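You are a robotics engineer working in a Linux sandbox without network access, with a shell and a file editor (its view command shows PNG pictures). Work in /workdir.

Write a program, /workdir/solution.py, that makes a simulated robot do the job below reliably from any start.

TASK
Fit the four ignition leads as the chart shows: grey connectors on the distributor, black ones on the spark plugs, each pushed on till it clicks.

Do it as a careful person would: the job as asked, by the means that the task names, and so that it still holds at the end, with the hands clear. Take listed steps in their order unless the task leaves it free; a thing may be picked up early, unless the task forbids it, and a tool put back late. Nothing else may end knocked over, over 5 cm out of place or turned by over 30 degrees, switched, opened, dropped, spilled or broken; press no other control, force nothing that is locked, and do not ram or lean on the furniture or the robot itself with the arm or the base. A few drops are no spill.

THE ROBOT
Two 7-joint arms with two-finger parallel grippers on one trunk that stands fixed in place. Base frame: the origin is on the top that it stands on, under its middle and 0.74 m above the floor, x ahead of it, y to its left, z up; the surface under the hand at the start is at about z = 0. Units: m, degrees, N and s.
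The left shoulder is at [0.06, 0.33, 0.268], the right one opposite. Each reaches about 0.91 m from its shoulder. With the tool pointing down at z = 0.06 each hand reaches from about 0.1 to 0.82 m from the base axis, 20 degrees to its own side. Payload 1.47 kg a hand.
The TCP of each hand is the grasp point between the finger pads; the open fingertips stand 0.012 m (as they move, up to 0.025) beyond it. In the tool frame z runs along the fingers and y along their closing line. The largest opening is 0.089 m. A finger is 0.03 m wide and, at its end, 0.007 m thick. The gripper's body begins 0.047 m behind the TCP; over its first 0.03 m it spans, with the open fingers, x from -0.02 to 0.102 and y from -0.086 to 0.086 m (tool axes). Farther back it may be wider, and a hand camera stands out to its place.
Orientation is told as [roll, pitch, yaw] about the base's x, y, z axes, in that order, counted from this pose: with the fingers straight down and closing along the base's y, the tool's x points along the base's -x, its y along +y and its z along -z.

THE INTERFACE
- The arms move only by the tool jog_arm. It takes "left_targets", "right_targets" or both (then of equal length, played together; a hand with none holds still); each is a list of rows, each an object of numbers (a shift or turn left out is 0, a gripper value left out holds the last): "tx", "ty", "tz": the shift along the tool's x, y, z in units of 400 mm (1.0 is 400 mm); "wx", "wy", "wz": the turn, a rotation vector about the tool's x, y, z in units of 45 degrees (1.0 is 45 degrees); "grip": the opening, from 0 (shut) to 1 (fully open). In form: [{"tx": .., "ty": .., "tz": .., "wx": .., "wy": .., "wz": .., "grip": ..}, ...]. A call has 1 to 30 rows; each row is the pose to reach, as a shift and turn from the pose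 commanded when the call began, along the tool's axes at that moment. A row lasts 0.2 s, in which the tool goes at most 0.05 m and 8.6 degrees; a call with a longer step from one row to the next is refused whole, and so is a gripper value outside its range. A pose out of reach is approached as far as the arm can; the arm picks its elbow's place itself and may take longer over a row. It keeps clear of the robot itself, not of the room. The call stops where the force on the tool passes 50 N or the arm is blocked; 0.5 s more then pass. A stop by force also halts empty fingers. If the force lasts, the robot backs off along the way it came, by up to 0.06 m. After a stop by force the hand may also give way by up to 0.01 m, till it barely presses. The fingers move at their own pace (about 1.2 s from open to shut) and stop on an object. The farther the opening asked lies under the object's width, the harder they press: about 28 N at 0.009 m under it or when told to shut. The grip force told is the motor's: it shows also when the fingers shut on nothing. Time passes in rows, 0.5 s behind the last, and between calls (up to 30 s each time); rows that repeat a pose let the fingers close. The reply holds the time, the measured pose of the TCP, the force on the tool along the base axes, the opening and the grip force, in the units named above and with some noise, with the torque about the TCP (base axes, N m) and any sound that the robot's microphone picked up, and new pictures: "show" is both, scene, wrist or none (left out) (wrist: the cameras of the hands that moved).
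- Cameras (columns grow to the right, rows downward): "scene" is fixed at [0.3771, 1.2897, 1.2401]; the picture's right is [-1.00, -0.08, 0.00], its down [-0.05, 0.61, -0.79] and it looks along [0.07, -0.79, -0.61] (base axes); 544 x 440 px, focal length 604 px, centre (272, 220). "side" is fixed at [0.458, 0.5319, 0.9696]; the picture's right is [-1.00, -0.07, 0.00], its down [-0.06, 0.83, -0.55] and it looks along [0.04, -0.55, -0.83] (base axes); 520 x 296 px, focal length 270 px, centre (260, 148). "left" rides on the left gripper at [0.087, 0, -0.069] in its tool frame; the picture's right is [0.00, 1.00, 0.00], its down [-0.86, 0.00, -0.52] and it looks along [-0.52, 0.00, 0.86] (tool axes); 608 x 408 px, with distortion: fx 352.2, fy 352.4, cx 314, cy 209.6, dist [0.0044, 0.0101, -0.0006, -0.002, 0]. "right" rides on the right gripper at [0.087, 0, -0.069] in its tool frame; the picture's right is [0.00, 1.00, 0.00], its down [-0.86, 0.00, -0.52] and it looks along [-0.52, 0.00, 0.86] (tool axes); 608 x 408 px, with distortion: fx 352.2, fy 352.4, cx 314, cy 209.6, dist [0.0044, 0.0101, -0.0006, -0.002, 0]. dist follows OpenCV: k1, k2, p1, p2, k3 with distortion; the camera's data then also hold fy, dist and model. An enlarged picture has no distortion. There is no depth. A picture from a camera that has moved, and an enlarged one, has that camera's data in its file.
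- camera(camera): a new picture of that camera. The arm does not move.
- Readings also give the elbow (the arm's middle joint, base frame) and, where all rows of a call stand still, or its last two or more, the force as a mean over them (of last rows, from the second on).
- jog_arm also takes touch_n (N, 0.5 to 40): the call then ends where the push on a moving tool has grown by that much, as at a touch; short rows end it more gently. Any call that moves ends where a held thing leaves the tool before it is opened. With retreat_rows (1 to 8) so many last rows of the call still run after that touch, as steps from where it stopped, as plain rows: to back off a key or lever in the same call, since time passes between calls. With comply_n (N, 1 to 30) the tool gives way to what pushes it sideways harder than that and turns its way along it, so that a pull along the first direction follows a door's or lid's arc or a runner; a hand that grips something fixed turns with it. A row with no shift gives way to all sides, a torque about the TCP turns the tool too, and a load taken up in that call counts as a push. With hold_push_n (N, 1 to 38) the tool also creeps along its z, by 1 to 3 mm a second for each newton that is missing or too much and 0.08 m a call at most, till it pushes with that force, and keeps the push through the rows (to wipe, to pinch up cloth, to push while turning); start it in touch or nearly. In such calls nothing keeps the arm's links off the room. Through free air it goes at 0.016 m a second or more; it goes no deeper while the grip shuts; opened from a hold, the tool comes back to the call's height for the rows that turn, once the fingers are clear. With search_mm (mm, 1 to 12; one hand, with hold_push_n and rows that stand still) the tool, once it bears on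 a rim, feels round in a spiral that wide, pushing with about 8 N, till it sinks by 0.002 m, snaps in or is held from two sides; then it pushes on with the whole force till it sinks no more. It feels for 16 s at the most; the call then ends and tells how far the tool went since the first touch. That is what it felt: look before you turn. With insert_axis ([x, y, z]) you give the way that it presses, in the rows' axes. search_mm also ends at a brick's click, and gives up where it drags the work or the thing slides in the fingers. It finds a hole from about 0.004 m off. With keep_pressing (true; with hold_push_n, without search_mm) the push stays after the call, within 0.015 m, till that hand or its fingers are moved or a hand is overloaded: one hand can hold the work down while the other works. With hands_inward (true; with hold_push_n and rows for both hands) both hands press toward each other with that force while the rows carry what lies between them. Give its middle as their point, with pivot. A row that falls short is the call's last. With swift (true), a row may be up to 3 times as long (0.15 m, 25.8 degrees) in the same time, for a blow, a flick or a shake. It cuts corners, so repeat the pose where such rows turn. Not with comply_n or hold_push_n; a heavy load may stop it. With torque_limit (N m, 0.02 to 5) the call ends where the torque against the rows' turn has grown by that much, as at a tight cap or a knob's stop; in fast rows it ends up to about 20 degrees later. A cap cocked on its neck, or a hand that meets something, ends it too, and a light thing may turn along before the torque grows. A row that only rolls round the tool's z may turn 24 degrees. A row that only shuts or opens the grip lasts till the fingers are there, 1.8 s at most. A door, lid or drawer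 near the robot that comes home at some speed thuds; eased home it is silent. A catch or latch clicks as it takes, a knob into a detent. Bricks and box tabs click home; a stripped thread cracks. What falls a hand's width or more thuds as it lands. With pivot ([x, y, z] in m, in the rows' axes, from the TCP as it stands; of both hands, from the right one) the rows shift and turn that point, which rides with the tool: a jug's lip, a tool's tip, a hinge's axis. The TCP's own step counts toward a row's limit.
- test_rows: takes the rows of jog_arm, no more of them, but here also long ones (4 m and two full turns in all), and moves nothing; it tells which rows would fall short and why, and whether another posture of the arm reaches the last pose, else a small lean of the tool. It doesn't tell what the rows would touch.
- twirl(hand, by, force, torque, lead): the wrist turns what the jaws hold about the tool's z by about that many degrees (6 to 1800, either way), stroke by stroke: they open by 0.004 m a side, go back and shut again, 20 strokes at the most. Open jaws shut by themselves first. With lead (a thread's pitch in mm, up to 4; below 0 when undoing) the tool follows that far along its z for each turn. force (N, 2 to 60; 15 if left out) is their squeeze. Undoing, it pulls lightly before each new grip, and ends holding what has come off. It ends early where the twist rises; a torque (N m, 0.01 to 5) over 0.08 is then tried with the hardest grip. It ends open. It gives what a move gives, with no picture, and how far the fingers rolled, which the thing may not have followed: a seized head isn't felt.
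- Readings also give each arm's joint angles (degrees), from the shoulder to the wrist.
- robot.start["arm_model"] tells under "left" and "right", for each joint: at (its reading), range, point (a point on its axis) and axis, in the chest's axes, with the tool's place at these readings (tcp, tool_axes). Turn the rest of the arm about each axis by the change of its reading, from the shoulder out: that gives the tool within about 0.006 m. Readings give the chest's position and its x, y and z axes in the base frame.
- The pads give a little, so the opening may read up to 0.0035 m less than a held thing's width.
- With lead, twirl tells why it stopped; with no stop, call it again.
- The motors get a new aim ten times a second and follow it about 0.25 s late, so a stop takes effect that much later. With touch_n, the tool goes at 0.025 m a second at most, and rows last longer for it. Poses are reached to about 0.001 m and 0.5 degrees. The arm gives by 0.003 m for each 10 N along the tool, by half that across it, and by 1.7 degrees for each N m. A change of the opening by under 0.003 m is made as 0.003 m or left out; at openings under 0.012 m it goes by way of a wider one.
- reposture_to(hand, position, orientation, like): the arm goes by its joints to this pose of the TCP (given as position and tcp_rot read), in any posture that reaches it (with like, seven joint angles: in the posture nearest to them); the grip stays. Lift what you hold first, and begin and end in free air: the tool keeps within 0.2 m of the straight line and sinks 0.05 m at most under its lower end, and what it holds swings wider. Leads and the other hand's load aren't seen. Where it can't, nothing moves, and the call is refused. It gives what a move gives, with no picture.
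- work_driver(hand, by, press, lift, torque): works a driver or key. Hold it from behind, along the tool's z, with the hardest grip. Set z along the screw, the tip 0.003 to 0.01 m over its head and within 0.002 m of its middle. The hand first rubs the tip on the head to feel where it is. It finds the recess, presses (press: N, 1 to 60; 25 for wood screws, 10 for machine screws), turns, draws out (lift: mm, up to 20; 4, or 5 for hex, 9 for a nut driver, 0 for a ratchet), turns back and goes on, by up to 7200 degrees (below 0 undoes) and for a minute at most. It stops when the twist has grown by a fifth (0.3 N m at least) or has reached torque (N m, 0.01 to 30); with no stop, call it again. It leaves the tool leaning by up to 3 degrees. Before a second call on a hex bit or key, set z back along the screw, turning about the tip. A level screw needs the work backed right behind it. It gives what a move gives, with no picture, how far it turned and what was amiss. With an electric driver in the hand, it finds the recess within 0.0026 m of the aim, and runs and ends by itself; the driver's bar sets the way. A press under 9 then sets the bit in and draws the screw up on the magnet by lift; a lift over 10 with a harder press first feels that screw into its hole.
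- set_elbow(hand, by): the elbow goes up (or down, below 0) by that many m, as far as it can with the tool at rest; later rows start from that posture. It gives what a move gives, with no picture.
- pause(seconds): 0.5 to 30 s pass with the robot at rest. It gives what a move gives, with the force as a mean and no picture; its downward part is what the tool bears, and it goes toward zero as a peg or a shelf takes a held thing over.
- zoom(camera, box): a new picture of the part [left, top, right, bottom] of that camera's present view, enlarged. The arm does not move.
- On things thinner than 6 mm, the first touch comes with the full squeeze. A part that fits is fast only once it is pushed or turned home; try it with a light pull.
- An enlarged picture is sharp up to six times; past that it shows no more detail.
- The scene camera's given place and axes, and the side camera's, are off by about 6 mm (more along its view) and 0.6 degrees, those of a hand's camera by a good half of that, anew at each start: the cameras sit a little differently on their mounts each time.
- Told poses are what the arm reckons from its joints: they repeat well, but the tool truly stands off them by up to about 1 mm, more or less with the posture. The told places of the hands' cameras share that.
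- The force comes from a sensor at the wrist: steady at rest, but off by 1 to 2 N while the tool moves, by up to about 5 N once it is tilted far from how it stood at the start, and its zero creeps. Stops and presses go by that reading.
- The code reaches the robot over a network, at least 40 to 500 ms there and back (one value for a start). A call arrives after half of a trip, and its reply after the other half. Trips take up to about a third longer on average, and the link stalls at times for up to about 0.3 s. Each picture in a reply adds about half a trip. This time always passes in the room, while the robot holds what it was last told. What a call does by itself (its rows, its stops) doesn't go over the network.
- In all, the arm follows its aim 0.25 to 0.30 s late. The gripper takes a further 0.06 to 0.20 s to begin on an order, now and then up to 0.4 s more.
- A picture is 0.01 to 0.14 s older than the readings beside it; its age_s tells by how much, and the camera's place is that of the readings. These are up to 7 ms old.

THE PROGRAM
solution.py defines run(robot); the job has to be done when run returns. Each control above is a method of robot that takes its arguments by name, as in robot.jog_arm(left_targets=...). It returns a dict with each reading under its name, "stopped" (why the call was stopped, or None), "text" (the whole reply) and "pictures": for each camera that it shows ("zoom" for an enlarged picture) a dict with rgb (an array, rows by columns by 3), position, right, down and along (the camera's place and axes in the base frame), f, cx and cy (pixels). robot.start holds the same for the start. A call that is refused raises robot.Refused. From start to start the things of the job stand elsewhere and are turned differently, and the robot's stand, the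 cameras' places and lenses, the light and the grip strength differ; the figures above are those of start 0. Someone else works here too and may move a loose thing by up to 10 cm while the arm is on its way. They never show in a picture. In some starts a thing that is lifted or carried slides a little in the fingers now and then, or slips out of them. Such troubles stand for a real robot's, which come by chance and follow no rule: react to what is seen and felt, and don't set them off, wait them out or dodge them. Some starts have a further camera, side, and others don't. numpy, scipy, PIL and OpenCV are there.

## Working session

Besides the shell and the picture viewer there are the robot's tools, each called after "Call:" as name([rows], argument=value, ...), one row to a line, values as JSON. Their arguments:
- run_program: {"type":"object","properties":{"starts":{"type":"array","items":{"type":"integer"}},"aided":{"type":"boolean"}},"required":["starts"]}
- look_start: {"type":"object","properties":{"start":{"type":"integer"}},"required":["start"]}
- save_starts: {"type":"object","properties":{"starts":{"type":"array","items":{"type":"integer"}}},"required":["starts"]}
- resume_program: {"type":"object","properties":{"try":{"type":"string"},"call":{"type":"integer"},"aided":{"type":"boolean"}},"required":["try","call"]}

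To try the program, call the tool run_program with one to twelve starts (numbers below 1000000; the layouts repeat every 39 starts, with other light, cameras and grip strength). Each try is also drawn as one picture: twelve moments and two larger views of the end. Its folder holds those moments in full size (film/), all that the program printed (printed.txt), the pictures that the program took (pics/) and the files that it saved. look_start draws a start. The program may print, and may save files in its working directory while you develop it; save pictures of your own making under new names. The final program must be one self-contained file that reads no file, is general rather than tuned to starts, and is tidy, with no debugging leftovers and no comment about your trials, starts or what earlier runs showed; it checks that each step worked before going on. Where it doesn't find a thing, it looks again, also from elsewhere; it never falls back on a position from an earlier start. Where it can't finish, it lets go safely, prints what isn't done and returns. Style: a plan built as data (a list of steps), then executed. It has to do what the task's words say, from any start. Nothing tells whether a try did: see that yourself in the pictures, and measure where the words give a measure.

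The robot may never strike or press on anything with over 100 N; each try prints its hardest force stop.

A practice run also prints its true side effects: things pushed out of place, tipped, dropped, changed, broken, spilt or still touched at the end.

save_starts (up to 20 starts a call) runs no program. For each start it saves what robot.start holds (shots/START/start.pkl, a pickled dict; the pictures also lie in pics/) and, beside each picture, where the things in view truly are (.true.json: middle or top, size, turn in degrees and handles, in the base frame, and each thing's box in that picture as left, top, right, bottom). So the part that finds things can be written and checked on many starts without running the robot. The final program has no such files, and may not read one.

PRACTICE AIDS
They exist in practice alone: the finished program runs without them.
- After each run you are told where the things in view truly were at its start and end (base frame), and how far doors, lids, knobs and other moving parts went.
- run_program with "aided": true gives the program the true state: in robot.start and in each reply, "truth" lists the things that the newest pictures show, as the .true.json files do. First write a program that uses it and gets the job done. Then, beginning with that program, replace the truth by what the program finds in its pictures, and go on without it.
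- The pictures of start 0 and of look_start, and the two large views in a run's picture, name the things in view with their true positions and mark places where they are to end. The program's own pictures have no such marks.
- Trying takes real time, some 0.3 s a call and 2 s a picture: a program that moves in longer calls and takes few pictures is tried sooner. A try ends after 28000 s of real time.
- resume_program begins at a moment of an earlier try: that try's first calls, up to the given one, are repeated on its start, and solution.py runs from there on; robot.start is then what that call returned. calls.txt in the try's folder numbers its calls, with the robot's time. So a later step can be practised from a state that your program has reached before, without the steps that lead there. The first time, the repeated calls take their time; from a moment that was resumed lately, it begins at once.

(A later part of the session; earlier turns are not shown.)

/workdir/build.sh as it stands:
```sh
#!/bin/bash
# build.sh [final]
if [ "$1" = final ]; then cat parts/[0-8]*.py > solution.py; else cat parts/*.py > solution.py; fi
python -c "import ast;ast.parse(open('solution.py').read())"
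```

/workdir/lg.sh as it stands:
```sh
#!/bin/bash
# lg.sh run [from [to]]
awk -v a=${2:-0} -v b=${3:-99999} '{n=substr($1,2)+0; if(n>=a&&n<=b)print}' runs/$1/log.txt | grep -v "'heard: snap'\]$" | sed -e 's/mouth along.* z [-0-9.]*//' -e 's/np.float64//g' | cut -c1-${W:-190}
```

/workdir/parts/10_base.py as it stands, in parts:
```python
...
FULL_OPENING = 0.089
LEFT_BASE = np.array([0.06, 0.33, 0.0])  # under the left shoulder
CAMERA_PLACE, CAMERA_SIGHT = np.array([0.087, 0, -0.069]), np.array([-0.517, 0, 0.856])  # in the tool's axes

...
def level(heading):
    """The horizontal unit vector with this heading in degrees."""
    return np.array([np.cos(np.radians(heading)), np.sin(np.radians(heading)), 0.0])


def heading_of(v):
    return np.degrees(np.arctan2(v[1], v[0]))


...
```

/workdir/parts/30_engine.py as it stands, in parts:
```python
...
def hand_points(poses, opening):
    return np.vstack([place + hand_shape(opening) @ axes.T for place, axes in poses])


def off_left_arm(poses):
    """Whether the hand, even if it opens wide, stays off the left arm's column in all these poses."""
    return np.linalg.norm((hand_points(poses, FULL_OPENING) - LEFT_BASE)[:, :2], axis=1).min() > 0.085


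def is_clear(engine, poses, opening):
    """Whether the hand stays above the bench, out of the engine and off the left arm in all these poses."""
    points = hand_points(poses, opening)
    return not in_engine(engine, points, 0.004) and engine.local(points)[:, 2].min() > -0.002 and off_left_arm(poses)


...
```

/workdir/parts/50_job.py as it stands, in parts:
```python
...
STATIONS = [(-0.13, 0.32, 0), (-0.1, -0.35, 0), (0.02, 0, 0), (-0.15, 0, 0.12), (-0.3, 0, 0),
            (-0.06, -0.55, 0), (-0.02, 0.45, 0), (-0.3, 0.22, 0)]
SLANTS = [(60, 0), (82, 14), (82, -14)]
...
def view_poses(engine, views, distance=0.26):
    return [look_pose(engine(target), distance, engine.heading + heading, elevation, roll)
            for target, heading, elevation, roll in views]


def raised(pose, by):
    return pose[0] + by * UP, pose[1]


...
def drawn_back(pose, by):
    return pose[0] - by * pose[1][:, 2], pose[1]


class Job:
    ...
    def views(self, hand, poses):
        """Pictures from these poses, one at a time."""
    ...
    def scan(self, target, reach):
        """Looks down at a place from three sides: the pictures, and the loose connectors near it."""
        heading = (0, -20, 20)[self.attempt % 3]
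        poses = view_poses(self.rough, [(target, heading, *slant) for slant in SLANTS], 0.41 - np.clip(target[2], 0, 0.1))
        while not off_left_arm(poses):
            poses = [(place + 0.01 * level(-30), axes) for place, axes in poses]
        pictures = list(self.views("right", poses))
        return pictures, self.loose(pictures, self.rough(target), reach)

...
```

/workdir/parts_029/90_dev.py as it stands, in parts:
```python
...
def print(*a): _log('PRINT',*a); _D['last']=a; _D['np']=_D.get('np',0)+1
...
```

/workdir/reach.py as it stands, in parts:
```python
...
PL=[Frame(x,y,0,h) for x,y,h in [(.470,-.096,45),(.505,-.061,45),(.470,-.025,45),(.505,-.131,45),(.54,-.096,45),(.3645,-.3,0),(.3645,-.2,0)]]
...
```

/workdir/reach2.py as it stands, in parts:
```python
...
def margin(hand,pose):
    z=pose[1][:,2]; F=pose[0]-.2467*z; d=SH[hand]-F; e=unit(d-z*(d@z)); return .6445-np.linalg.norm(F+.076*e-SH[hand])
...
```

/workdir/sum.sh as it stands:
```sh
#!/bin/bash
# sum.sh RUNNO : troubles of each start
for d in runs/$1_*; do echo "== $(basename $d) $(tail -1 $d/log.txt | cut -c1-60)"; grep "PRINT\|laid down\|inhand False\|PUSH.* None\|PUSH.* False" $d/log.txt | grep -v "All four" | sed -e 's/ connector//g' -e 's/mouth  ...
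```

Call:
run_program(starts=[168,171,172,173,174,175,176,177,178,179], aided=true)

```text
start 168: the program ran to its end; ended at 1137 s after 590 calls; force stops 0; side effects: none; picture: runs/034_start168/film.png
truly, at the start (base frame, m): red ignition lead middle [0.811, -0.368, 0.005]; short grey connector middle [0.716, -0.411, 0.01], turned 99.0 degrees; long black connector middle [0.697, -0.357, 0.009], turned 99.0 degrees; red ignition lead middle [0.699, -0.232, 0.005]; short grey connector middle [0.612, -0.291, 0.01], turned 108.0 degrees; long black connector middle [0.585, -0.24, 0.009], turned 108.0 degrees; red ignition lead middle [0.324, 0.101, 0.005]; short grey connector middle [0.243, 0.035, 0.01], turned 113.0 degrees; long black connector middle [0.212, 0.083, 0.009], turned 114.0 degrees; red ignition lead middle [0.231, 0.25, 0.005]; short grey connector middle [0.149, 0.184, 0.01], turned 113.0 degrees; long black connector middle [0.118, 0.232, 0.009], turned 113.0 degrees
truly, at the end (base frame, m): red ignition lead middle [0.575, -0.091, 0.132]; short grey connector middle [0.475, -0.091, 0.103], turned 133.0 degrees; long black connector middle [0.529, -0.206, 0.151], turned 135.0 degrees; red ignition lead middle [0.568, -0.081, 0.118]; short grey connector middle [0.495, -0.111, 0.075], turned 134.0 degrees; long black connector middle [0.472, -0.15, 0.15], turned 134.0 degrees; red ignition lead middle [0.499, -0.003, 0.117]; short grey connector middle [0.455, -0.071, 0.076], turned 131.0 degrees; long black connector middle [0.416, -0.093, 0.15], turned 135.0 degrees; red ignition lead middle [0.479, 0.014, 0.098]; short grey connector middle [0.475, -0.09, 0.048], turned 136.0 degrees; long black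 connector middle [0.359, -0.037, 0.15], turned 136.0 degrees; wiring chart middle [0.492, -0.641, 0.133], turned 131.0 degrees
('All four leads are fitted.',) 0

start 171: the program ran to its end; ended at 1105 s after 545 calls; force stops 0; side effects: none; picture: runs/034_start171/film.png
truly, at the start (base frame, m): red ignition lead middle [0.824, -0.325, 0.005]; short grey connector middle [0.73, -0.372, 0.01], turned 101.0 degrees; long black connector middle [0.71, -0.319, 0.009], turned 101.0 degrees; red ignition lead middle [0.662, -0.088, 0.005]; short grey connector middle [0.597, -0.17, 0.01], turned 126.0 degrees; long black connector middle [0.556, -0.13, 0.009], turned 126.0 degrees; red ignition lead middle [0.34, 0.198, 0.005]; short grey connector middle [0.274, 0.118, 0.01], turned 125.0 degrees; long black connector middle [0.233, 0.158, 0.009], turned 125.0 degrees; red ignition lead middle [0.128, 0.174, 0.005]; short grey connector middle [0.085, 0.078, 0.01], turned 140.0 degrees; long black connector middle [0.036, 0.107, 0.009], turned 140.0 degrees
truly, at the end (base frame, m): red ignition lead middle [0.575, -0.021, 0.132]; short grey connector middle [0.475, -0.02, 0.103], turned 132.0 degrees; long black connector middle [0.529, -0.136, 0.15], turned 135.0 degrees; red ignition lead middle [0.569, -0.011, 0.118]; short grey connector middle [0.495, -0.04, 0.075], turned 134.0 degrees; long black connector middle [0.472, -0.079, 0.15], turned 135.0 degrees; red ignition lead middle [0.5, 0.068, 0.118]; short grey connector middle [0.455, 0.0, 0.075], turned 135.0 degrees; long black connector middle [0.416, -0.023, 0.15], turned 134.0 degrees; red ignition lead middle [0.479, 0.084, 0.097]; short grey connector middle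 [0.475, -0.02, 0.048], turned 135.0 degrees; long black connector middle [0.359, 0.034, 0.15], turned 135.0 degrees; wiring chart middle [0.588, -0.559, 0.133], turned 131.0 degrees
('All four leads are fitted.',) 1

start 172: the program ran to its end; ended at 1193 s after 682 calls; force stops 0; side effects: none; picture: runs/034_start172/film.png
truly, at the start (base frame, m): red ignition lead middle [0.755, -0.405, 0.005]; short grey connector middle [0.666, -0.459, 0.01], turned 106.0 degrees; long black connector middle [0.641, -0.408, 0.009], turned 106.0 degrees; red ignition lead middle [0.679, -0.145, 0.005]; short grey connector middle [0.683, -0.249, 0.01], turned 166.0 degrees; long black connector middle [0.626, -0.245, 0.009], turned 166.0 degrees; red ignition lead middle [0.234, 0.096, 0.005]; red ignition lead middle [0.184, 0.213, 0.005]; short grey connector middle [0.099, 0.153, 0.01], turned 109.0 degrees; long black connector middle [0.071, 0.203, 0.009], turned 109.0 degrees; wiring chart middle [0.468, -0.551, 0.133], turned 148.0 degrees
truly, at the end (base frame, m): red ignition lead middle [0.565, -0.009, 0.121]; short grey connector middle [0.495, -0.04, 0.075], turned 133.0 degrees; long black connector middle [0.472, -0.079, 0.15], turned 136.0 degrees; red ignition lead middle [0.5, 0.069, 0.118]; short grey connector middle [0.455, 0.0, 0.076], turned 135.0 degrees; long black connector middle [0.416, -0.023, 0.15], turned 134.0 degrees; red ignition lead middle [0.575, -0.021, 0.135]; short grey connector middle [0.475, -0.02, 0.103], turned 132.0 degrees; long black connector middle [0.529, -0.136, 0.151], turned 135.0 degrees; red ignition lead middle [0.479, 0.085, 0.097]; short grey connector middle [0.475, -0.02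, 0.048], turned 136.0 degrees; long black connector middle [0.359, 0.034, 0.15], turned 135.0 degrees; wiring chart middle [0.468, -0.551, 0.133], turned 148.0 degrees
('All four leads are fitted.',) 0

start 173: the program ran to its end; ended at 998 s after 561 calls; force stops 0; side effects: none; picture: runs/034_start173/film.png
truly, at the start (base frame, m): red ignition lead middle [0.794, -0.385, 0.005]; short grey connector middle [0.707, -0.444, 0.01], turned 108.0 degrees; long black connector middle [0.68, -0.394, 0.009], turned 109.0 degrees; red ignition lead middle [0.691, -0.241, 0.005]; short grey connector middle [0.642, -0.332, 0.01], turned 136.0 degrees; long black connector middle [0.594, -0.301, 0.009], turned 136.0 degrees; red ignition lead middle [0.215, 0.114, 0.005]; short grey connector middle [0.18, 0.021, 0.01], turned 152.0 degrees; long black connector middle [0.125, 0.039, 0.009], turned 152.0 degrees; red ignition lead middle [0.28, 0.227, 0.005]; short grey connector middle [0.201, 0.158, 0.01], turned 116.0 degrees; long black connector middle [0.168, 0.204, 0.009], turned 116.0 degrees
truly, at the end (base frame, m): red ignition lead middle [0.61, -0.055, 0.131]; short grey connector middle [0.51, -0.056, 0.103], turned 133.0 degrees; long black connector middle [0.564, -0.171, 0.15], turned 135.0 degrees; red ignition lead middle [0.604, -0.045, 0.118]; short grey connector middle [0.531, -0.075, 0.075], turned 134.0 degrees; long black connector middle [0.508, -0.115, 0.15], turned 135.0 degrees; red ignition lead middle [0.52, 0.044, 0.097]; short grey connector middle [0.51, -0.055, 0.048], turned 136.0 degrees; long black connector middle [0.395, -0.002, 0.15], turned 134.0 degrees; red ignition lead middle [0.535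, 0.033, 0.119]; short grey connector middle [0.49, -0.036, 0.075], turned 135.0 degrees; long black connector middle [0.451, -0.058, 0.15], turned 135.0 degrees; wiring chart middle [0.454, -0.549, 0.133], turned 136.0 degrees
('All four leads are fitted.',) 0

start 174: the program ran to its end; ended at 981 s after 579 calls; force stops 0; side effects: none; picture: runs/034_start174/film.png
truly, at the start (base frame, m): red ignition lead middle [0.632, -0.482, 0.005]; short grey connector middle [0.549, -0.545, 0.01], turned 111.0 degrees; long black connector middle [0.519, -0.496, 0.009], turned 112.0 degrees; red ignition lead middle [0.706, -0.212, 0.005]; short grey connector middle [0.689, -0.315, 0.01], turned 155.0 degrees; long black connector middle [0.634, -0.301, 0.009], turned 155.0 degrees; red ignition lead middle [0.444, 0.062, 0.005]; short grey connector middle [0.39, -0.027, 0.01], turned 133.0 degrees; long black connector middle [0.344, 0.007, 0.009], turned 133.0 degrees; red ignition lead middle [0.227, 0.003, 0.005]
truly, at the end (base frame, m): red ignition lead middle [0.61, -0.12, 0.132]; short grey connector middle [0.51, -0.127, 0.103], turned 134.0 degrees; long black connector middle [0.564, -0.242, 0.151], turned 136.0 degrees; red ignition lead middle [0.597, -0.104, 0.124]; short grey connector middle [0.53, -0.146, 0.075], turned 134.0 degrees; long black connector middle [0.508, -0.185, 0.15], turned 135.0 degrees; red ignition lead middle [0.514, -0.021, 0.097]; short grey connector middle [0.51, -0.126, 0.048], turned 136.0 degrees; long black connector middle [0.394, -0.072, 0.15], turned 135.0 degrees; red ignition lead middle [0.534, -0.038, 0.117]; long black connector middle [0.451, -0.129, 0.15], turned 135.0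 degrees
('All four leads are fitted.',) 0

start 175: the program ran to its end; ended at 1128 s after 577 calls; force stops 0; side effects: none; picture: runs/034_start175/film.png
truly, at the start (base frame, m): red ignition lead middle [0.741, -0.222, 0.005]; short grey connector middle [0.731, -0.326, 0.01], turned 158.0 degrees; long black connector middle [0.675, -0.315, 0.009], turned 159.0 degrees; red ignition lead middle [0.656, -0.06, 0.005]; short grey connector middle [0.603, -0.15, 0.01], turned 134.0 degrees; long black connector middle [0.557, -0.117, 0.009], turned 134.0 degrees; red ignition lead middle [0.286, 0.282, 0.005]; short grey connector middle [0.285, 0.178, 0.01], turned 164.0 degrees; long black connector middle [0.228, 0.184, 0.009], turned 164.0 degrees; red ignition lead middle [0.179, 0.211, 0.005]; short grey connector middle [0.103, 0.133, 0.01], turned 103.0 degrees; long black connector middle [0.08, 0.185, 0.009], turned 103.0 degrees; wiring chart middle [0.477, -0.479, 0.133], turned 144.0 degrees
truly, at the end (base frame, m): red ignition lead middle [0.557, 0.006, 0.124]; short grey connector middle [0.495, -0.04, 0.075], turned 133.0 degrees; long black connector middle [0.472, -0.079, 0.15], turned 136.0 degrees; red ignition lead middle [0.574, -0.015, 0.128]; short grey connector middle [0.475, -0.02, 0.103], turned 134.0 degrees; long black connector middle [0.529, -0.136, 0.151], turned 136.0 degrees; red ignition lead middle [0.499, 0.069, 0.118]; short grey connector middle [0.455, 0.0, 0.075], turned 135.0 degrees; long black connector middle [0.416, -0.023, 0.15], turned 135.0 degrees; red ignition lead middle [0.467, 0.091, 0.098]; short grey connector middle [0.475, -0.02, 0.048], turned 135.0 degrees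; long black connector middle [0.359, 0.034, 0.15], turned 136.0 degrees; wiring chart middle [0.477, -0.479, 0.133], turned 144.0 degrees
('All four leads are fitted.',) 1

start 176: the program ran to its end; ended at 1418 s after 728 calls; force stops 0; side effects: none; picture: runs/034_start176/film.png
truly, at the start (base frame, m): red ignition lead middle [0.857, -0.315, 0.005]; short grey connector middle [0.812, -0.409, 0.01], turned 139.0 degrees; long black connector middle [0.763, -0.38, 0.009], turned 139.0 degrees; red ignition lead middle [0.708, -0.193, 0.005]; short grey connector middle [0.716, -0.297, 0.01], turned 169.0 degrees; long black connector middle [0.659, -0.296, 0.009], turned 169.0 degrees; red ignition lead middle [0.42, 0.109, 0.005]; short grey connector middle [0.328, 0.06, 0.01], turned 102.0 degrees; long black connector middle [0.306, 0.112, 0.009], turned 103.0 degrees; red ignition lead middle [0.21, 0.022, 0.005]; short grey connector middle [0.15, -0.063, 0.01], turned 129.0 degrees; long black connector middle [0.107, -0.026, 0.009], turned 129.0 degrees
truly, at the end (base frame, m): red ignition lead middle [0.646, -0.091, 0.131]; short grey connector middle [0.546, -0.091, 0.103], turned 132.0 degrees; long black connector middle [0.6, -0.206, 0.15], turned 135.0 degrees; red ignition lead middle [0.639, -0.081, 0.118]; short grey connector middle [0.565, -0.111, 0.075], turned 134.0 degrees; long black connector middle [0.543, -0.15, 0.15], turned 135.0 degrees; red ignition lead middle [0.549, 0.014, 0.098]; short grey connector middle [0.545, -0.091, 0.048], turned 136.0 degrees; long black connector middle [0.43, -0.037, 0.15], turned 135.0 degrees; red ignition lead middle [0.569, -0.001, 0.118]; short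 grey connector middle [0.526, -0.071, 0.075], turned 134.0 degrees; long black connector middle [0.486, -0.093, 0.15], turned 136.0 degrees
('All four leads are fitted.',) 1

start 177: the program ran to its end; ended at 991 s after 545 calls; force stops 0; side effects: none; picture: runs/034_start177/film.png
truly, at the start (base frame, m): red ignition lead middle [0.728, -0.346, 0.005]; short grey connector middle [0.723, -0.45, 0.01], turned 162.0 degrees; long black connector middle [0.666, -0.442, 0.009], turned 162.0 degrees; red ignition lead middle [0.727, -0.176, 0.005]; short grey connector middle [0.635, -0.227, 0.01], turned 103.0 degrees; long black connector middle [0.612, -0.174, 0.009], turned 104.0 degrees; red ignition lead middle [0.445, 0.142, 0.005]; short grey connector middle [0.373, 0.067, 0.01], turned 121.0 degrees; long black connector middle [0.336, 0.11, 0.009], turned 121.0 degrees; red ignition lead middle [0.327, 0.212, 0.005]; short grey connector middle [0.275, 0.121, 0.01], turned 135.0 degrees; long black connector middle [0.228, 0.154, 0.009], turned 135.0 degrees
truly, at the end (base frame, m): red ignition lead middle [0.597, -0.032, 0.125]; short grey connector middle [0.53, -0.076, 0.075], turned 134.0 degrees; long black connector middle [0.508, -0.114, 0.15], turned 135.0 degrees; red ignition lead middle [0.611, -0.049, 0.132]; short grey connector middle [0.511, -0.055, 0.104], turned 134.0 degrees; long black connector middle [0.564, -0.171, 0.15], turned 135.0 degrees; red ignition lead middle [0.535, 0.033, 0.119]; short grey connector middle [0.49, -0.036, 0.075], turned 135.0 degrees; long black connector middle [0.451, -0.058, 0.15], turned 135.0 degrees; red ignition lead middle [0.478, 0.043, 0.075]; short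 grey connector middle [0.51, -0.055, 0.047], turned 136.0 degrees; long black connector middle [0.395, -0.001, 0.15], turned 135.0 degrees; wiring chart middle [0.521, -0.585, 0.133], turned 151.0 degrees
('All four leads are fitted.',) 0

start 178: the program ran to its end; ended at 1051 s after 596 calls; force stops 0; side effects: none; picture: runs/034_start178/film.png
truly, at the start (base frame, m): red ignition lead middle [0.767, -0.29, 0.005]; short grey connector middle [0.733, -0.389, 0.01], turned 145.0 degrees; long black connector middle [0.681, -0.366, 0.009], turned 146.0 degrees; red ignition lead middle [0.746, -0.174, 0.005]; short grey connector middle [0.66, -0.234, 0.01], turned 109.0 degrees; long black connector middle [0.632, -0.184, 0.009], turned 109.0 degrees; red ignition lead middle [0.372, 0.166, 0.005]; short grey connector middle [0.32, 0.075, 0.01], turned 134.0 degrees; long black connector middle [0.273, 0.108, 0.009], turned 135.0 degrees; red ignition lead middle [0.24, 0.225, 0.005]; short grey connector middle [0.162, 0.155, 0.01], turned 116.0 degrees; long black connector middle [0.129, 0.201, 0.009], turned 116.0 degrees
truly, at the end (base frame, m): red ignition lead middle [0.575, -0.022, 0.134]; short grey connector middle [0.475, -0.021, 0.103], turned 133.0 degrees; long black connector middle [0.529, -0.136, 0.15], turned 135.0 degrees; red ignition lead middle [0.564, -0.01, 0.121]; short grey connector middle [0.495, -0.04, 0.075], turned 133.0 degrees; long black connector middle [0.472, -0.079, 0.15], turned 136.0 degrees; red ignition lead middle [0.479, 0.085, 0.097]; short grey connector middle [0.475, -0.02, 0.048], turned 136.0 degrees; long black connector middle [0.359, 0.034, 0.15], turned 135.0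 degrees; red ignition lead middle [0.501, 0.068, 0.117]; short grey connector middle [0.455, 0.0, 0.075], turned 135.0 degrees; long black connector middle [0.416, -0.022, 0.149], turned 134.0 degrees; wiring chart middle [0.567, -0.541, 0.133], turned 131.0 degrees
('All four leads are fitted.',) 0

start 179: the program ran to its end; ended at 1045 s after 569 calls; force stops 0; side effects: none; picture: runs/034_start179/film.png
truly, at the start (base frame, m): red ignition lead middle [0.74, -0.26, 0.005]; short grey connector middle [0.682, -0.347, 0.01], turned 131.0 degrees; long black connector middle [0.638, -0.312, 0.009], turned 131.0 degrees; red ignition lead middle [0.653, -0.139, 0.005]; short grey connector middle [0.605, -0.232, 0.01], turned 137.0 degrees; long black connector middle [0.557, -0.201, 0.009], turned 137.0 degrees; red ignition lead middle [0.301, 0.208, 0.005]; short grey connector middle [0.265, 0.11, 0.01], turned 144.0 degrees; long black connector middle [0.213, 0.134, 0.009], turned 144.0 degrees; red ignition lead middle [0.182, 0.197, 0.005]; short grey connector middle [0.099, 0.133, 0.01], turned 112.0 degrees; long black connector middle [0.069, 0.181, 0.009], turned 112.0 degrees
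truly, at the end (base frame, m): red ignition lead middle [0.575, -0.091, 0.132]; short grey connector middle [0.475, -0.091, 0.104], turned 132.0 degrees; long black connector middle [0.529, -0.207, 0.15], turned 135.0 degrees; red ignition lead middle [0.568, -0.081, 0.118]; short grey connector middle [0.495, -0.111, 0.075], turned 134.0 degrees; long black connector middle [0.472, -0.15, 0.15], turned 135.0 degrees; red ignition lead middle [0.5, -0.002, 0.119]; short grey connector middle [0.455, -0.071, 0.076], turned 135.0 degrees; long black connector middle [0.416, -0.093, 0.15], turned 135.0 degrees; red ignition lead middle [0.479, 0.014, 0.097]; short grey connector middle [0.475, -0.091, 0.048], turned 136.0 degrees; long black connector middle [0.359, -0.037, 0.15], turned 135.0 degrees; wiring chart middle [0.483, -0.67, 0.133], turned 130.0 degrees
('All four leads are fitted.',) 0
```

```bash
cd /workdir; ./sum.sh 034 | grep -v "inhand False right.*cable\|PUSH left.*False" ; for d in runs/034_*; do echo $d other:$(grep -c "jog_arm.*other arm" $d/log.txt) body:$(grep -c "jog_arm.*robot's body" $d/log.txt) stopped:$(grep "stopped" $d/log.txt | grep -vc "touch\|push on"); done; grep -h "stopped" runs/034_*/log.txt | sed -e 's/^\[[^]]*\]//' -e 's/row [0-9]*//' | cut -c1-120 | sort | uniq -c | sort -rn | head -20
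```

```text
== 034_start168 [585 1137s] PRINT All four leads are fitted.
== 034_start171 [540 1105s] PRINT All four leads are fitted.
[426 912s] PRINT grey on tower 1: the grey slipped out of the right hand
== 034_start172 [673 1193s] PRINT All four leads are fitted.
[547 1002s] inhand False left hold [-3.12   0.    17.393] pitch 1.5 w 0.0156 black 0.62 at [0.03 0.28 0.3 ] err 1.0mm 0.4deg 
== 034_start173 [557 998s] PRINT All four leads are fitted.
== 034_start174 [574 981s] PRINT All four leads are fitted.
== 034_start175 [566 1128s] PRINT All four leads are fitted.
[418 844s] PRINT grey on tower 1: the right fingers stopped at 2 mm, which is not the grey's width
== 034_start176 [720 1418s] PRINT All four leads are fitted.
[186 388s] inhand False right hold [-2.495  0.    21.956] pitch 5.8 w 0.02 grey 0.90 at [0.035 0.028 0.076] err 1.3mm 2.2deg 
[188 396s] PRINT grey on tower 3: the grey has shifted in the fingers
[190 399s] inhand False right hold [-2.206  0.    22.253] pitch 5.0 w 0.0204 grey 0.71 at [-0.009  0.12   0.32 ] err 1.1mm 3.7deg 
[534 1060s] laid down
== 034_start177 [538 991s] PRINT All four leads are fitted.
== 034_start178 [589 1051s] PRINT All four leads are fitted.
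[227 403s] PUSH left 3 -15 None 10.0:5,-1,-0 9.8:8,-2,-1 9.9:12,-0,-0 10.1:16,-0,-0 10.0:18,2,1 10.1:21,0,-1
== 034_start179 [564 1045s] PRINT All four leads are fitted.
runs/034_start168 other:0 body:0 stopped:0
runs/034_start171 other:0 body:0 stopped:0
runs/034_start172 other:0 body:0 stopped:2
runs/034_start173 other:0 body:0 stopped:0
runs/034_start174 other:0 body:0 stopped:0
runs/034_start175 other:0 body:0 stopped:2
runs/034_start176 other:0 body:0 stopped:0
runs/034_start177 other:0 body:0 stopped:0
runs/034_start178 other:0 body:0 stopped:0
runs/034_start179 other:0 body:0 stopped:0
      2      jog_arm stopped in  (right hand): the force on the tool changed by as much as was asked; the commanded pose now lie
      1  close_on TROUBLE the right fingers stopped at 2 mm, which is not the grey connector's width
      1  PRINT grey connector on tower 1: the right fingers stopped at 2 mm, which is not the grey connector's width
```

```bash
cd /workdir && W=170 ./lg.sh 034_start171 400 432; echo; W=170 ./lg.sh 034_start175 395 440; echo; W=170 ./lg.sh 034_start176 150 190; echo; W=170 ./lg.sh 034_start176 470 560 | grep -v "test_rows\|stretched"; grep -h sight runs/034_start174/log.txt | cut -c1-200; grep -B3 -A1 stopped runs/034_start172/log.txt | cut -c1-170
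```

```text
[400 852s] hanging black connector 1.06 at [0.039 0.29  0.22 ] err 1.3mm 35.8deg  off [-0.699 -0.553 -0.396] axis [0.412 0.01  0.911]
[403 862s] confirm black connector 1.09 at [0.039 0.29  0.22 ] err 1.3mm 35.8deg 
[405 866s] closed left hold [-2.71   0.     9.554] pitch 1.9 w 0.0152
[407 875s] inhand False right hold [-0.132 -0.    18.992] pitch -0.1 w 0.0056 cable 0.80 at [-0.01  0.12  0.32]
[409 880s] let go right
[413 887s] presented left [19.5, -65.8, 1.9, 129.8, -1.5, 98.4, 10.1]
[420 899s] hanging grey connector 0.76 at [0.044 0.278 0.256] err 1.0mm 19.0deg  off [11.315 -5.711  6.134] axis [0.436 0.013 0.9  ]
[423 903s] confirm grey connector 0.81 at [0.044 0.278 0.256] err 0.9mm 19.0deg 
[425 907s] closed right hold [-3.374  0.    18.691] pitch 20.0 w 0.0184
[426 912s] PRINT grey connector on tower 1: the grey connector slipped out of the right hand
[428 915s] inhand True left hold [-2.195  0.    10.145] pitch 2.2 w 0.0152 black connector 0.59 at [0.03  0.28  0.299] err 0.9mm 0.4deg 
[428 915s] inhand False right hold [ 0.  0. 15.] pitch -0.0 w 0.0099 cable 0.00 at [-0.011  0.12   0.32 ]
[430 920s] let go right

[398 794s] scan [-0.1  -0.35  0.  ] grey 0.82 at [ 0.005 -0.183  0.01 ] err 0.1mm 1.4deg | black 0.92 at [-0.005 -0.128  0.009] err 1.0mm 0.3deg
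[399 803s] REFUSED reposture_to it found no way there; nothing moved
[400 806s]     jog_arm None ['right hand out of reach, approached as far as the arm can: row 7 (row 7: the arm is stretched; short by 0.009 m and 1.0 degrees)']
[403 810s]     jog_arm None ['right hand out of reach, approached as far as the arm can: row 1 (row 1: joint 4 at its end (1 is at the shoulder); short by 0.01 m and 2.0 
[405 812s]     jog_arm None ['right hand out of reach, approached as far as the arm can: row 1 (row 1: joint 4 at its end (1 is at the shoulder); short by 0.031 m and 6.0
[406 812s] scan [ 0.01 -0.18  0.01] grey 0.86 at [ 0.011 -0.184  0.021] err 13.0mm 0.9deg | black 1.02 at [-0.004 -0.127  0.009] err 0.1mm 0.4deg
[407 812s]     test_rows None ['right hand would fall short: row 2, 3 (row 2: joint 4 at its end (1 is at the shoulder); short by 0.']
[408 812s]     test_rows None ['right hand would fall short: row 1 (row 1: the arm is stretched; short by 0.009 m and 3.0 degrees; a']
[408 812s] grasp 3 34 (0.44, 'right', 6, 0.034, True, 'grey connector 0.86 at [ 0.011 -0.184  0.021] err 13.0mm 0.9deg ')
[410 826s] REFUSED reposture_to it found no way there; nothing moved
[411 827s]     jog_arm None ['right hand out of reach, approached as far as the arm can: row 2 (row 2: the arm is stretched; short by 0.015 m and 6.0 degrees)']
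[414 833s] confirm grey connector 0.74 at [ 0.018 -0.184  0.021] err 17.4mm 1.0deg 
[418 844s] let go right
[418 844s] close_on TROUBLE the right fingers stopped at 2 mm, which is not the grey connector's width
[418 844s] PRINT grey connector on tower 1: the right fingers stopped at 2 mm, which is not the grey connector's width
[420 848s]     jog_arm None ['right hand out of reach, approached as far as the arm can: row 5 (row 5: the arm is stretched; short by 0.032 m and 0.0 degrees)']
[420 848s] REFUSED reposture_to it found no way there; nothing moved
[421 849s]     jog_arm None ['right hand out of reach, approached as far as the arm can: row 3 (row 3: the arm is stretched; short by 0.023 m and 3.0 degrees)']
[422 850s]     jog_arm None ['right hand out of reach, approached as far as the arm can: row 2 (row 2: the arm is stretched; short by 0.02 m and 2.0 degrees)']
[427 856s] scan [-0.1  -0.35  0.  ] grey 0.80 at [ 0.004 -0.178  0.01 ] err 1.2mm 2.3deg | black 0.92 at [-0.005 -0.127  0.009] err 1.3mm 1.1deg
[428 868s] REFUSED reposture_to it found no way there; nothing moved
[429 871s]     jog_arm None ['right hand out of reach, approached as far as the arm can: row 6 (row 6: the arm is stretched; short by 0.012 m and 1.0 degrees)']
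[430 872s]     jog_arm None ['right hand out of reach, approached as far as the arm can: row 1 (row 1: the arm is stretched; short by 0.015 m and 1.0 degrees)']
[435 877s] scan [ 0.   -0.18  0.01] grey 0.87 at [ 0.004 -0.179  0.01 ] err 0.8mm 0.5deg | black 0.99 at [-0.004 -0.127  0.009] err 0.6mm 0.8deg
[436 877s] grasp 3 44 (2.24, 'right', 0, 0.034, True, 'grey connector 0.87 at [ 0.004 -0.179  0.01 ] err 0.8mm 0.5deg ')
[438 889s] REFUSED reposture_to it found no way there; nothing moved
[439 892s]     jog_arm None ['right hand out of reach, approached as far as the arm can: row 7 (row 7: the arm is stretched; short by 0.007 m and 5.0 degrees)']

[151 298s] scan [-0.26  0.3   0.01] grey 0.87 at [-0.255  0.299  0.009] err 1.2mm 0.7deg | black 1.04 at [-0.259  0.356  0.008] err 1.5mm 0.4deg
[152 298s] grasp 3 131 (0.24, 'right', 0, 0.034, True, 'grey connector 0.87 at [-0.255  0.299  0.009] err 1.2mm 0.7deg ')
[157 313s] confirm grey connector 0.65 at [-0.257  0.298  0.009] err 2.0mm 0.8deg 
[159 320s] closed right hold [-2.937  0.    21.501] pitch 20.0 w 0.0181
[163 338s] presented right [53.4, 5.6, 10.0, 77.7, -0.8, 96.7, 73.4]
[174 359s] hanging black connector 1.10 at [0.044 0.291 0.202] err 1.4mm 20.7deg  off [  2.224   3.082 -17.621] axis [ 0.399 -0.135  0.907]
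[177 369s] confirm black connector 1.06 at [0.044 0.291 0.202] err 1.4mm 20.8deg 
[179 373s] closed left hold [-2.864  0.     9.241] pitch 2.1 w 0.0163
[182 382s] inhand True right hold [-2.446  0.    22.007] pitch 8.0 w 0.0181 grey connector 0.59 at [-0.01  0.12  0.32] err 2.0mm 3.9deg 
[183 382s] inhand True left hold [-1.806 -0.    10.441] pitch 2.1 w 0.0163 black connector 0.87 at [0.031 0.279 0.299] err 0.5mm 0.9deg 
[186 388s] inhand False right hold [-2.495  0.    21.956] pitch 5.8 w 0.02 grey connector 0.90 at [0.035 0.028 0.076] err 1.3mm 2.2deg 
[188 396s] PRINT grey connector on tower 3: the grey connector has shifted in the fingers
[190 399s] inhand False right hold [-2.206  0.    22.253] pitch 5.0 w 0.0204 grey connector 0.71 at [-0.009  0.12   0.32 ] err 1.1mm 3.7deg 

[473 920s] scan [-0.15  0.    0.12] 
[473 920s] grasp 7 23 7.4
[480 932s] scan [-0.3  0.   0. ] 
[480 932s] grasp 7 23 7.4
[481 934s] REFUSED reposture_to it found no way there; nothing moved
[488 943s] scan [-0.06 -0.55  0.  ] grey 0.85 at [-0.028 -0.413  0.009] err 0.8mm 0.5deg | black 1.04 at [-0.042 -0.358  0.008] err 1.4mm 0.5deg
[488 943s] grasp 7 23 7.4
[496 965s] scan [-0.02  0.45  0.  ] 
[496 965s] grasp 7 23 7.4
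[504 975s] scan [-0.3   0.22  0.  ] 
[504 975s] grasp 7 23 7.4
[512 986s] scan [-0.13  0.32  0.  ] 
[512 986s] grasp 7 23 7.4
[515 986s] grasp 30 20 (8.22, 'right', -6, 0.032, False, 'black connector 1.06 at [-0.042 -0.357  0.008] err 1.5mm 0.4deg ')
[517 992s] REFUSED reposture_to it found no way there; nothing moved
[521 1003s] confirm black connector 1.06 at [-0.042 -0.358  0.008] err 0.5mm 0.5deg 
[523 1010s] closed right hold [-3.243 -0.    20.05 ] pitch 1.8 w 0.0163
[531 1041s] presented right [60.1, 3.0, -1.6, 92.8, 0.6, 86.0, 13.8]
[534 1060s] let go right
[534 1060s] laid down
[536 1064s] REFUSED reposture_to it found no way there; nothing moved
[543 1074s] scan [-0.1  -0.35  0.  ] 
[551 1086s] scan [0.02 0.   0.  ] grey 0.83 at [-0.043  0.151  0.009] err 3.1mm 1.0deg | black 1.04 at [-0.127  0.282  0.008] err 2.6mm 0.4deg
[559 1108s] scan [-0.04  0.15  0.01] grey 0.90 at [-0.044  0.149  0.009] err 1.4mm 1.3deg
[559 1108s] grasp 3 47 3.4
[283 482s] sight black connector {3: (0.89, 7.0)}
[535 931s] sight black connector {1: (1.03, 6.0)}
[564 969s] sight grey connector {1: (0.94, 0.0), 3: (0.93, 0.5), 4: (0.79, 1.0), 2: (0.89, 0.0)}
[571 978s] sight black connector {1: (1.03, 0.5), 2: (0.93, 1.5), 3: (0.99, 1.0), 4: (1.01, 1.0)}
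[93 184s] inhand True right hold [-2.15  -0.    22.464] pitch 10.3 w 0.0201 grey connector 0.83 at [0.034 0.    0.048] err 1.6mm 2.7deg mouth along -1.6 across 1.0 z 1.1
[107 204s]     jog_arm None ['heard: snap']
[108 204s] PUSH right 4 0 True 3.6:6,-1,-1 5.5:9,-1,-2 8.7:9,-0,-2 .. 9.8:16,1,1 10.3:20,-0,0 10.4:21,0,2 10.8:24,1,2 14.7:24,-1,0
[110 207s]     jog_arm stopped in row 1 (right hand): the force on the tool changed by as much as was asked; the commanded pose now lies on the row's line, as far along a
[110 207s] let go right
[111 208s]     jog_arm stopped in row 1 (right hand): the force on the tool changed by as much as was asked; the commanded pose now lies on the row's line, as far along a
[115 213s] inhand True left hold [-1.687  0.    10.076] pitch 0.9 w 0.016 black connector 0.12 at [0.06  0.179 0.219] err 0.5mm 0.6deg mouth along 0.1 across 0.7 z 0.6
```

```bash
cd /workdir && python - <<'EOF'
def rep(a,b):
    global s
    assert s.count(a)==1,(s.count(a),a); s=s.replace(a,b)
p='parts/10_base.py'; s=open(p).read()
rep('LEFT_BASE = np.array([0.06, 0.33, 0.0])  # under the left shoulder\n','LEFT_BASE, RIGHT_SHOULDER = np.array([0.06, 0.33, 0.0]), np.array([0.06, -0.33, 0.268])\n')
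open(p,'w').write(s)
p='parts/50_job.py'; s=open(p).read()
rep('''        while not off_left_arm(poses):
            poses = [(place + 0.01 * level(-30), axes) for place, axes in poses]
        pictures = list(self.views("right", poses))
''','''        pictures = list(self.views("right", eased(poses)))
''')
rep('''def raised(pose, by):''','''def eased(poses):
    """These poses of the right hand, moved inwards together till they are in its reach and off the left arm."""
    inwards = level(heading_of((0.4, -0.05, 0) - poses[0][0]))
    for _ in range(30):
        if off_left_arm(poses) and all(np.linalg.norm(drawn_back(pose, 0.247)[0] - RIGHT_SHOULDER) < 0.69 for pose in poses):
            break
        poses = [(place + 0.01 * inwards, axes) for place, axes in poses]
    return poses


def raised(pose, by):''')
open(p,'w').write(s)
EOF
cat > t33.py <<'EOF'
from reach2 import *
for E in PL:
    out=[]; lo=9; mm=9
    for t in STATIONS+[(-.03,.42,0),(-.015,.48,0),(-.17,.3,0),(.01,-.18,0),(-.03,-.41,0),(.06,-.45,0)]:
        ks=[]
        for h in (0,-20,20):
            P=view_poses(E,[(t,h,*s) for s in SLANTS],.41-np.clip(t[2],0,.1)); Q=eased(P); ks.append(round(np.linalg.norm(P[0][0]-Q[0][0])*100))
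            mm=min(mm,min(margin('right',q) for q in Q)); lo=min(lo,hand_points(Q,FULL_OPENING)[:,2].min())
            if not is_clear(E,Q,FULL_OPENING): out.append(f'NOTCLEAR{t}{h}')
        if any(ks): out.append(f"{t[:2]}:{ks}".replace(' ',''))
    print(E.origin[:2],E.heading,round(mm,3),round(lo,3),' '.join(out))
EOF
python t33.py | cut -c1-330
```

```text
0.2976726725784548 0.35120274771134696
[ 0.47  -0.096] 45 0.025 0.259 (-0.1,-0.35):[5,8,7] (-0.06,-0.55):[26,29,28] (-0.02,0.45):[9,12,9] (-0.03,0.42):[6,9,6] (-0.015,0.48):[12,15,12] (0.01,-0.18):[3,4,0] (-0.03,-0.41):[16,19,16] (0.06,-0.45):[26,29,24]
[ 0.505 -0.061] 45 0.011 0.259 (-0.1,-0.35):[9,12,9] (0.02,0):[2,2,1] (-0.06,-0.55):[29,30,30] (-0.02,0.45):[12,15,10] (-0.03,0.42):[9,12,6] (-0.015,0.48):[15,18,13] (0.01,-0.18):[8,9,5] (-0.03,-0.41):[20,22,18] (0.06,-0.45):[30,30,26]
[ 0.47  -0.025] 45 0.025 0.259 (-0.13,0.32):[0,2,0] (-0.1,-0.35):[5,8,5] (0.02,0):[1,1,0] (-0.06,-0.55):[25,28,25] (-0.02,0.45):[16,19,15] (-0.03,0.42):[13,16,12] (-0.015,0.48):[19,22,18] (0.01,-0.18):[5,6,3] (-0.03,-0.41):[16,18,14] (0.06,-0.45):[26,28,23]
[ 0.505 -0.131] 45 0.0 0.259 (-0.1,-0.35):[9,12,12] (-0.06,-0.55):[30,30,30] (-0.02,0.45):[5,8,4] (-0.03,0.42):[2,5,1] (-0.015,0.48):[8,11,7] (0.01,-0.18):[6,8,3] (-0.03,-0.41):[20,23,20] (0.06,-0.45):[30,30,28]
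[ 0.54  -0.096] 45 -0.021 0.259 (-0.1,-0.35):[13,16,14] (0.02,0):[3,4,2] (-0.06,-0.55):[30,30,30] (-0.02,0.45):[7,11,5] (-0.03,0.42):[4,8,2] (-0.015,0.48):[10,14,7] (0.01,-0.18):[10,12,7] (-0.03,-0.41):[24,27,23] (0.06,-0.45):[30,30,30]
[ 0.364 -0.3  ] 0 0.022 0.259 (-0.06,-0.55):[3,3,7] (-0.02,0.45):[0,4,2] (-0.03,0.42):[0,1,0] (-0.015,0.48):[3,7,5] (0.06,-0.45):[1,3,2]
[ 0.364 -0.2  ] 0 0.018 0.259 (-0.13,0.32):[6,1,2] (-0.02,0.45):[10,14,11] (-0.03,0.42):[7,10,8] (-0.015,0.48):[13,17,14] (-0.17,0.3):[5,4,1]
```

```bash
cd /workdir && python - <<'EOF'
def rep(a,b):
    global s
    assert s.count(a)==1,(s.count(a),a); s=s.replace(a,b)
p='parts/50_job.py'; s=open(p).read()
rep('''    """These poses of the right hand, moved inwards together till they are in its reach and off the left arm."""
    inwards = level(heading_of((0.4, -0.05, 0) - poses[0][0]))
    for _ in range(30):
        if off_left_arm(poses) and all(np.linalg.norm(drawn_back(pose, 0.247)[0] - RIGHT_SHOULDER) < 0.69 for pose in poses):
            break
''','''    """These poses of the right hand, moved inwards together: off the left arm, and some way towards its reach."""
    inwards = level(heading_of((0.4, -0.05, 0) - poses[0][0]))
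    for step in range(30):
        stretch = max(np.linalg.norm(drawn_back(pose, 0.247)[0] - RIGHT_SHOULDER) for pose in poses)
        if off_left_arm(poses) and (stretch < 0.705 or step >= 13):
            break
''')
open(p,'w').write(s)
EOF
python t33.py | cut -c1-330; ./build.sh
```

```text
0.2976726725784548 0.35120274771134696
[ 0.47  -0.096] 45 -0.104 0.259 (-0.1,-0.35):[2,6,5] (-0.06,-0.55):[13,13,13] (-0.02,0.45):[9,12,9] (-0.03,0.42):[6,9,6] (-0.015,0.48):[12,15,12] (0.01,-0.18):[1,2,0] (-0.03,-0.41):[13,13,13] (0.06,-0.45):[13,13,13]
[ 0.505 -0.061] 45 -0.122 0.259 (-0.1,-0.35):[7,10,8] (0.02,0):[0,1,0] (-0.06,-0.55):[13,13,13] (-0.02,0.45):[12,15,10] (-0.03,0.42):[9,12,6] (-0.015,0.48):[15,18,13] (0.01,-0.18):[6,7,3] (-0.03,-0.41):[13,13,13] (0.06,-0.45):[13,13,13]
[ 0.47  -0.025] 45 -0.091 0.259 (-0.13,0.32):[0,2,0] (-0.1,-0.35):[3,5,3] (-0.06,-0.55):[13,13,13] (-0.02,0.45):[16,19,15] (-0.03,0.42):[13,16,12] (-0.015,0.48):[19,22,18] (0.01,-0.18):[3,5,1] (-0.03,-0.41):[13,13,12] (0.06,-0.45):[13,13,13]
[ 0.505 -0.131] 45 -0.147 0.259 (-0.1,-0.35):[7,10,10] (-0.06,-0.55):[13,13,13] (-0.02,0.45):[5,8,4] (-0.03,0.42):[2,5,1] (-0.015,0.48):[8,11,7] (0.01,-0.18):[4,6,1] (-0.03,-0.41):[13,13,13] (0.06,-0.45):[13,13,13]
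[ 0.54  -0.096] 45 -0.164 0.259 (-0.1,-0.35):[11,13,12] (0.02,0):[2,2,0] (-0.06,-0.55):[13,13,13] (-0.02,0.45):[7,11,4] (-0.03,0.42):[4,8,1] (-0.015,0.48):[10,14,7] (0.01,-0.18):[8,10,6] (-0.03,-0.41):[13,13,13] (0.06,-0.45):[13,13,13]
[ 0.364 -0.3  ] 0 0.004 0.259 (-0.06,-0.55):[1,1,5] (-0.02,0.45):[0,2,0] (-0.015,0.48):[2,5,3] (0.06,-0.45):[0,1,0]
[ 0.364 -0.2  ] 0 -0.011 0.259 (-0.13,0.32):[6,1,2] (-0.02,0.45):[8,12,10] (-0.03,0.42):[5,9,8] (-0.015,0.48):[11,13,13] (-0.17,0.3):[5,4,1]
```

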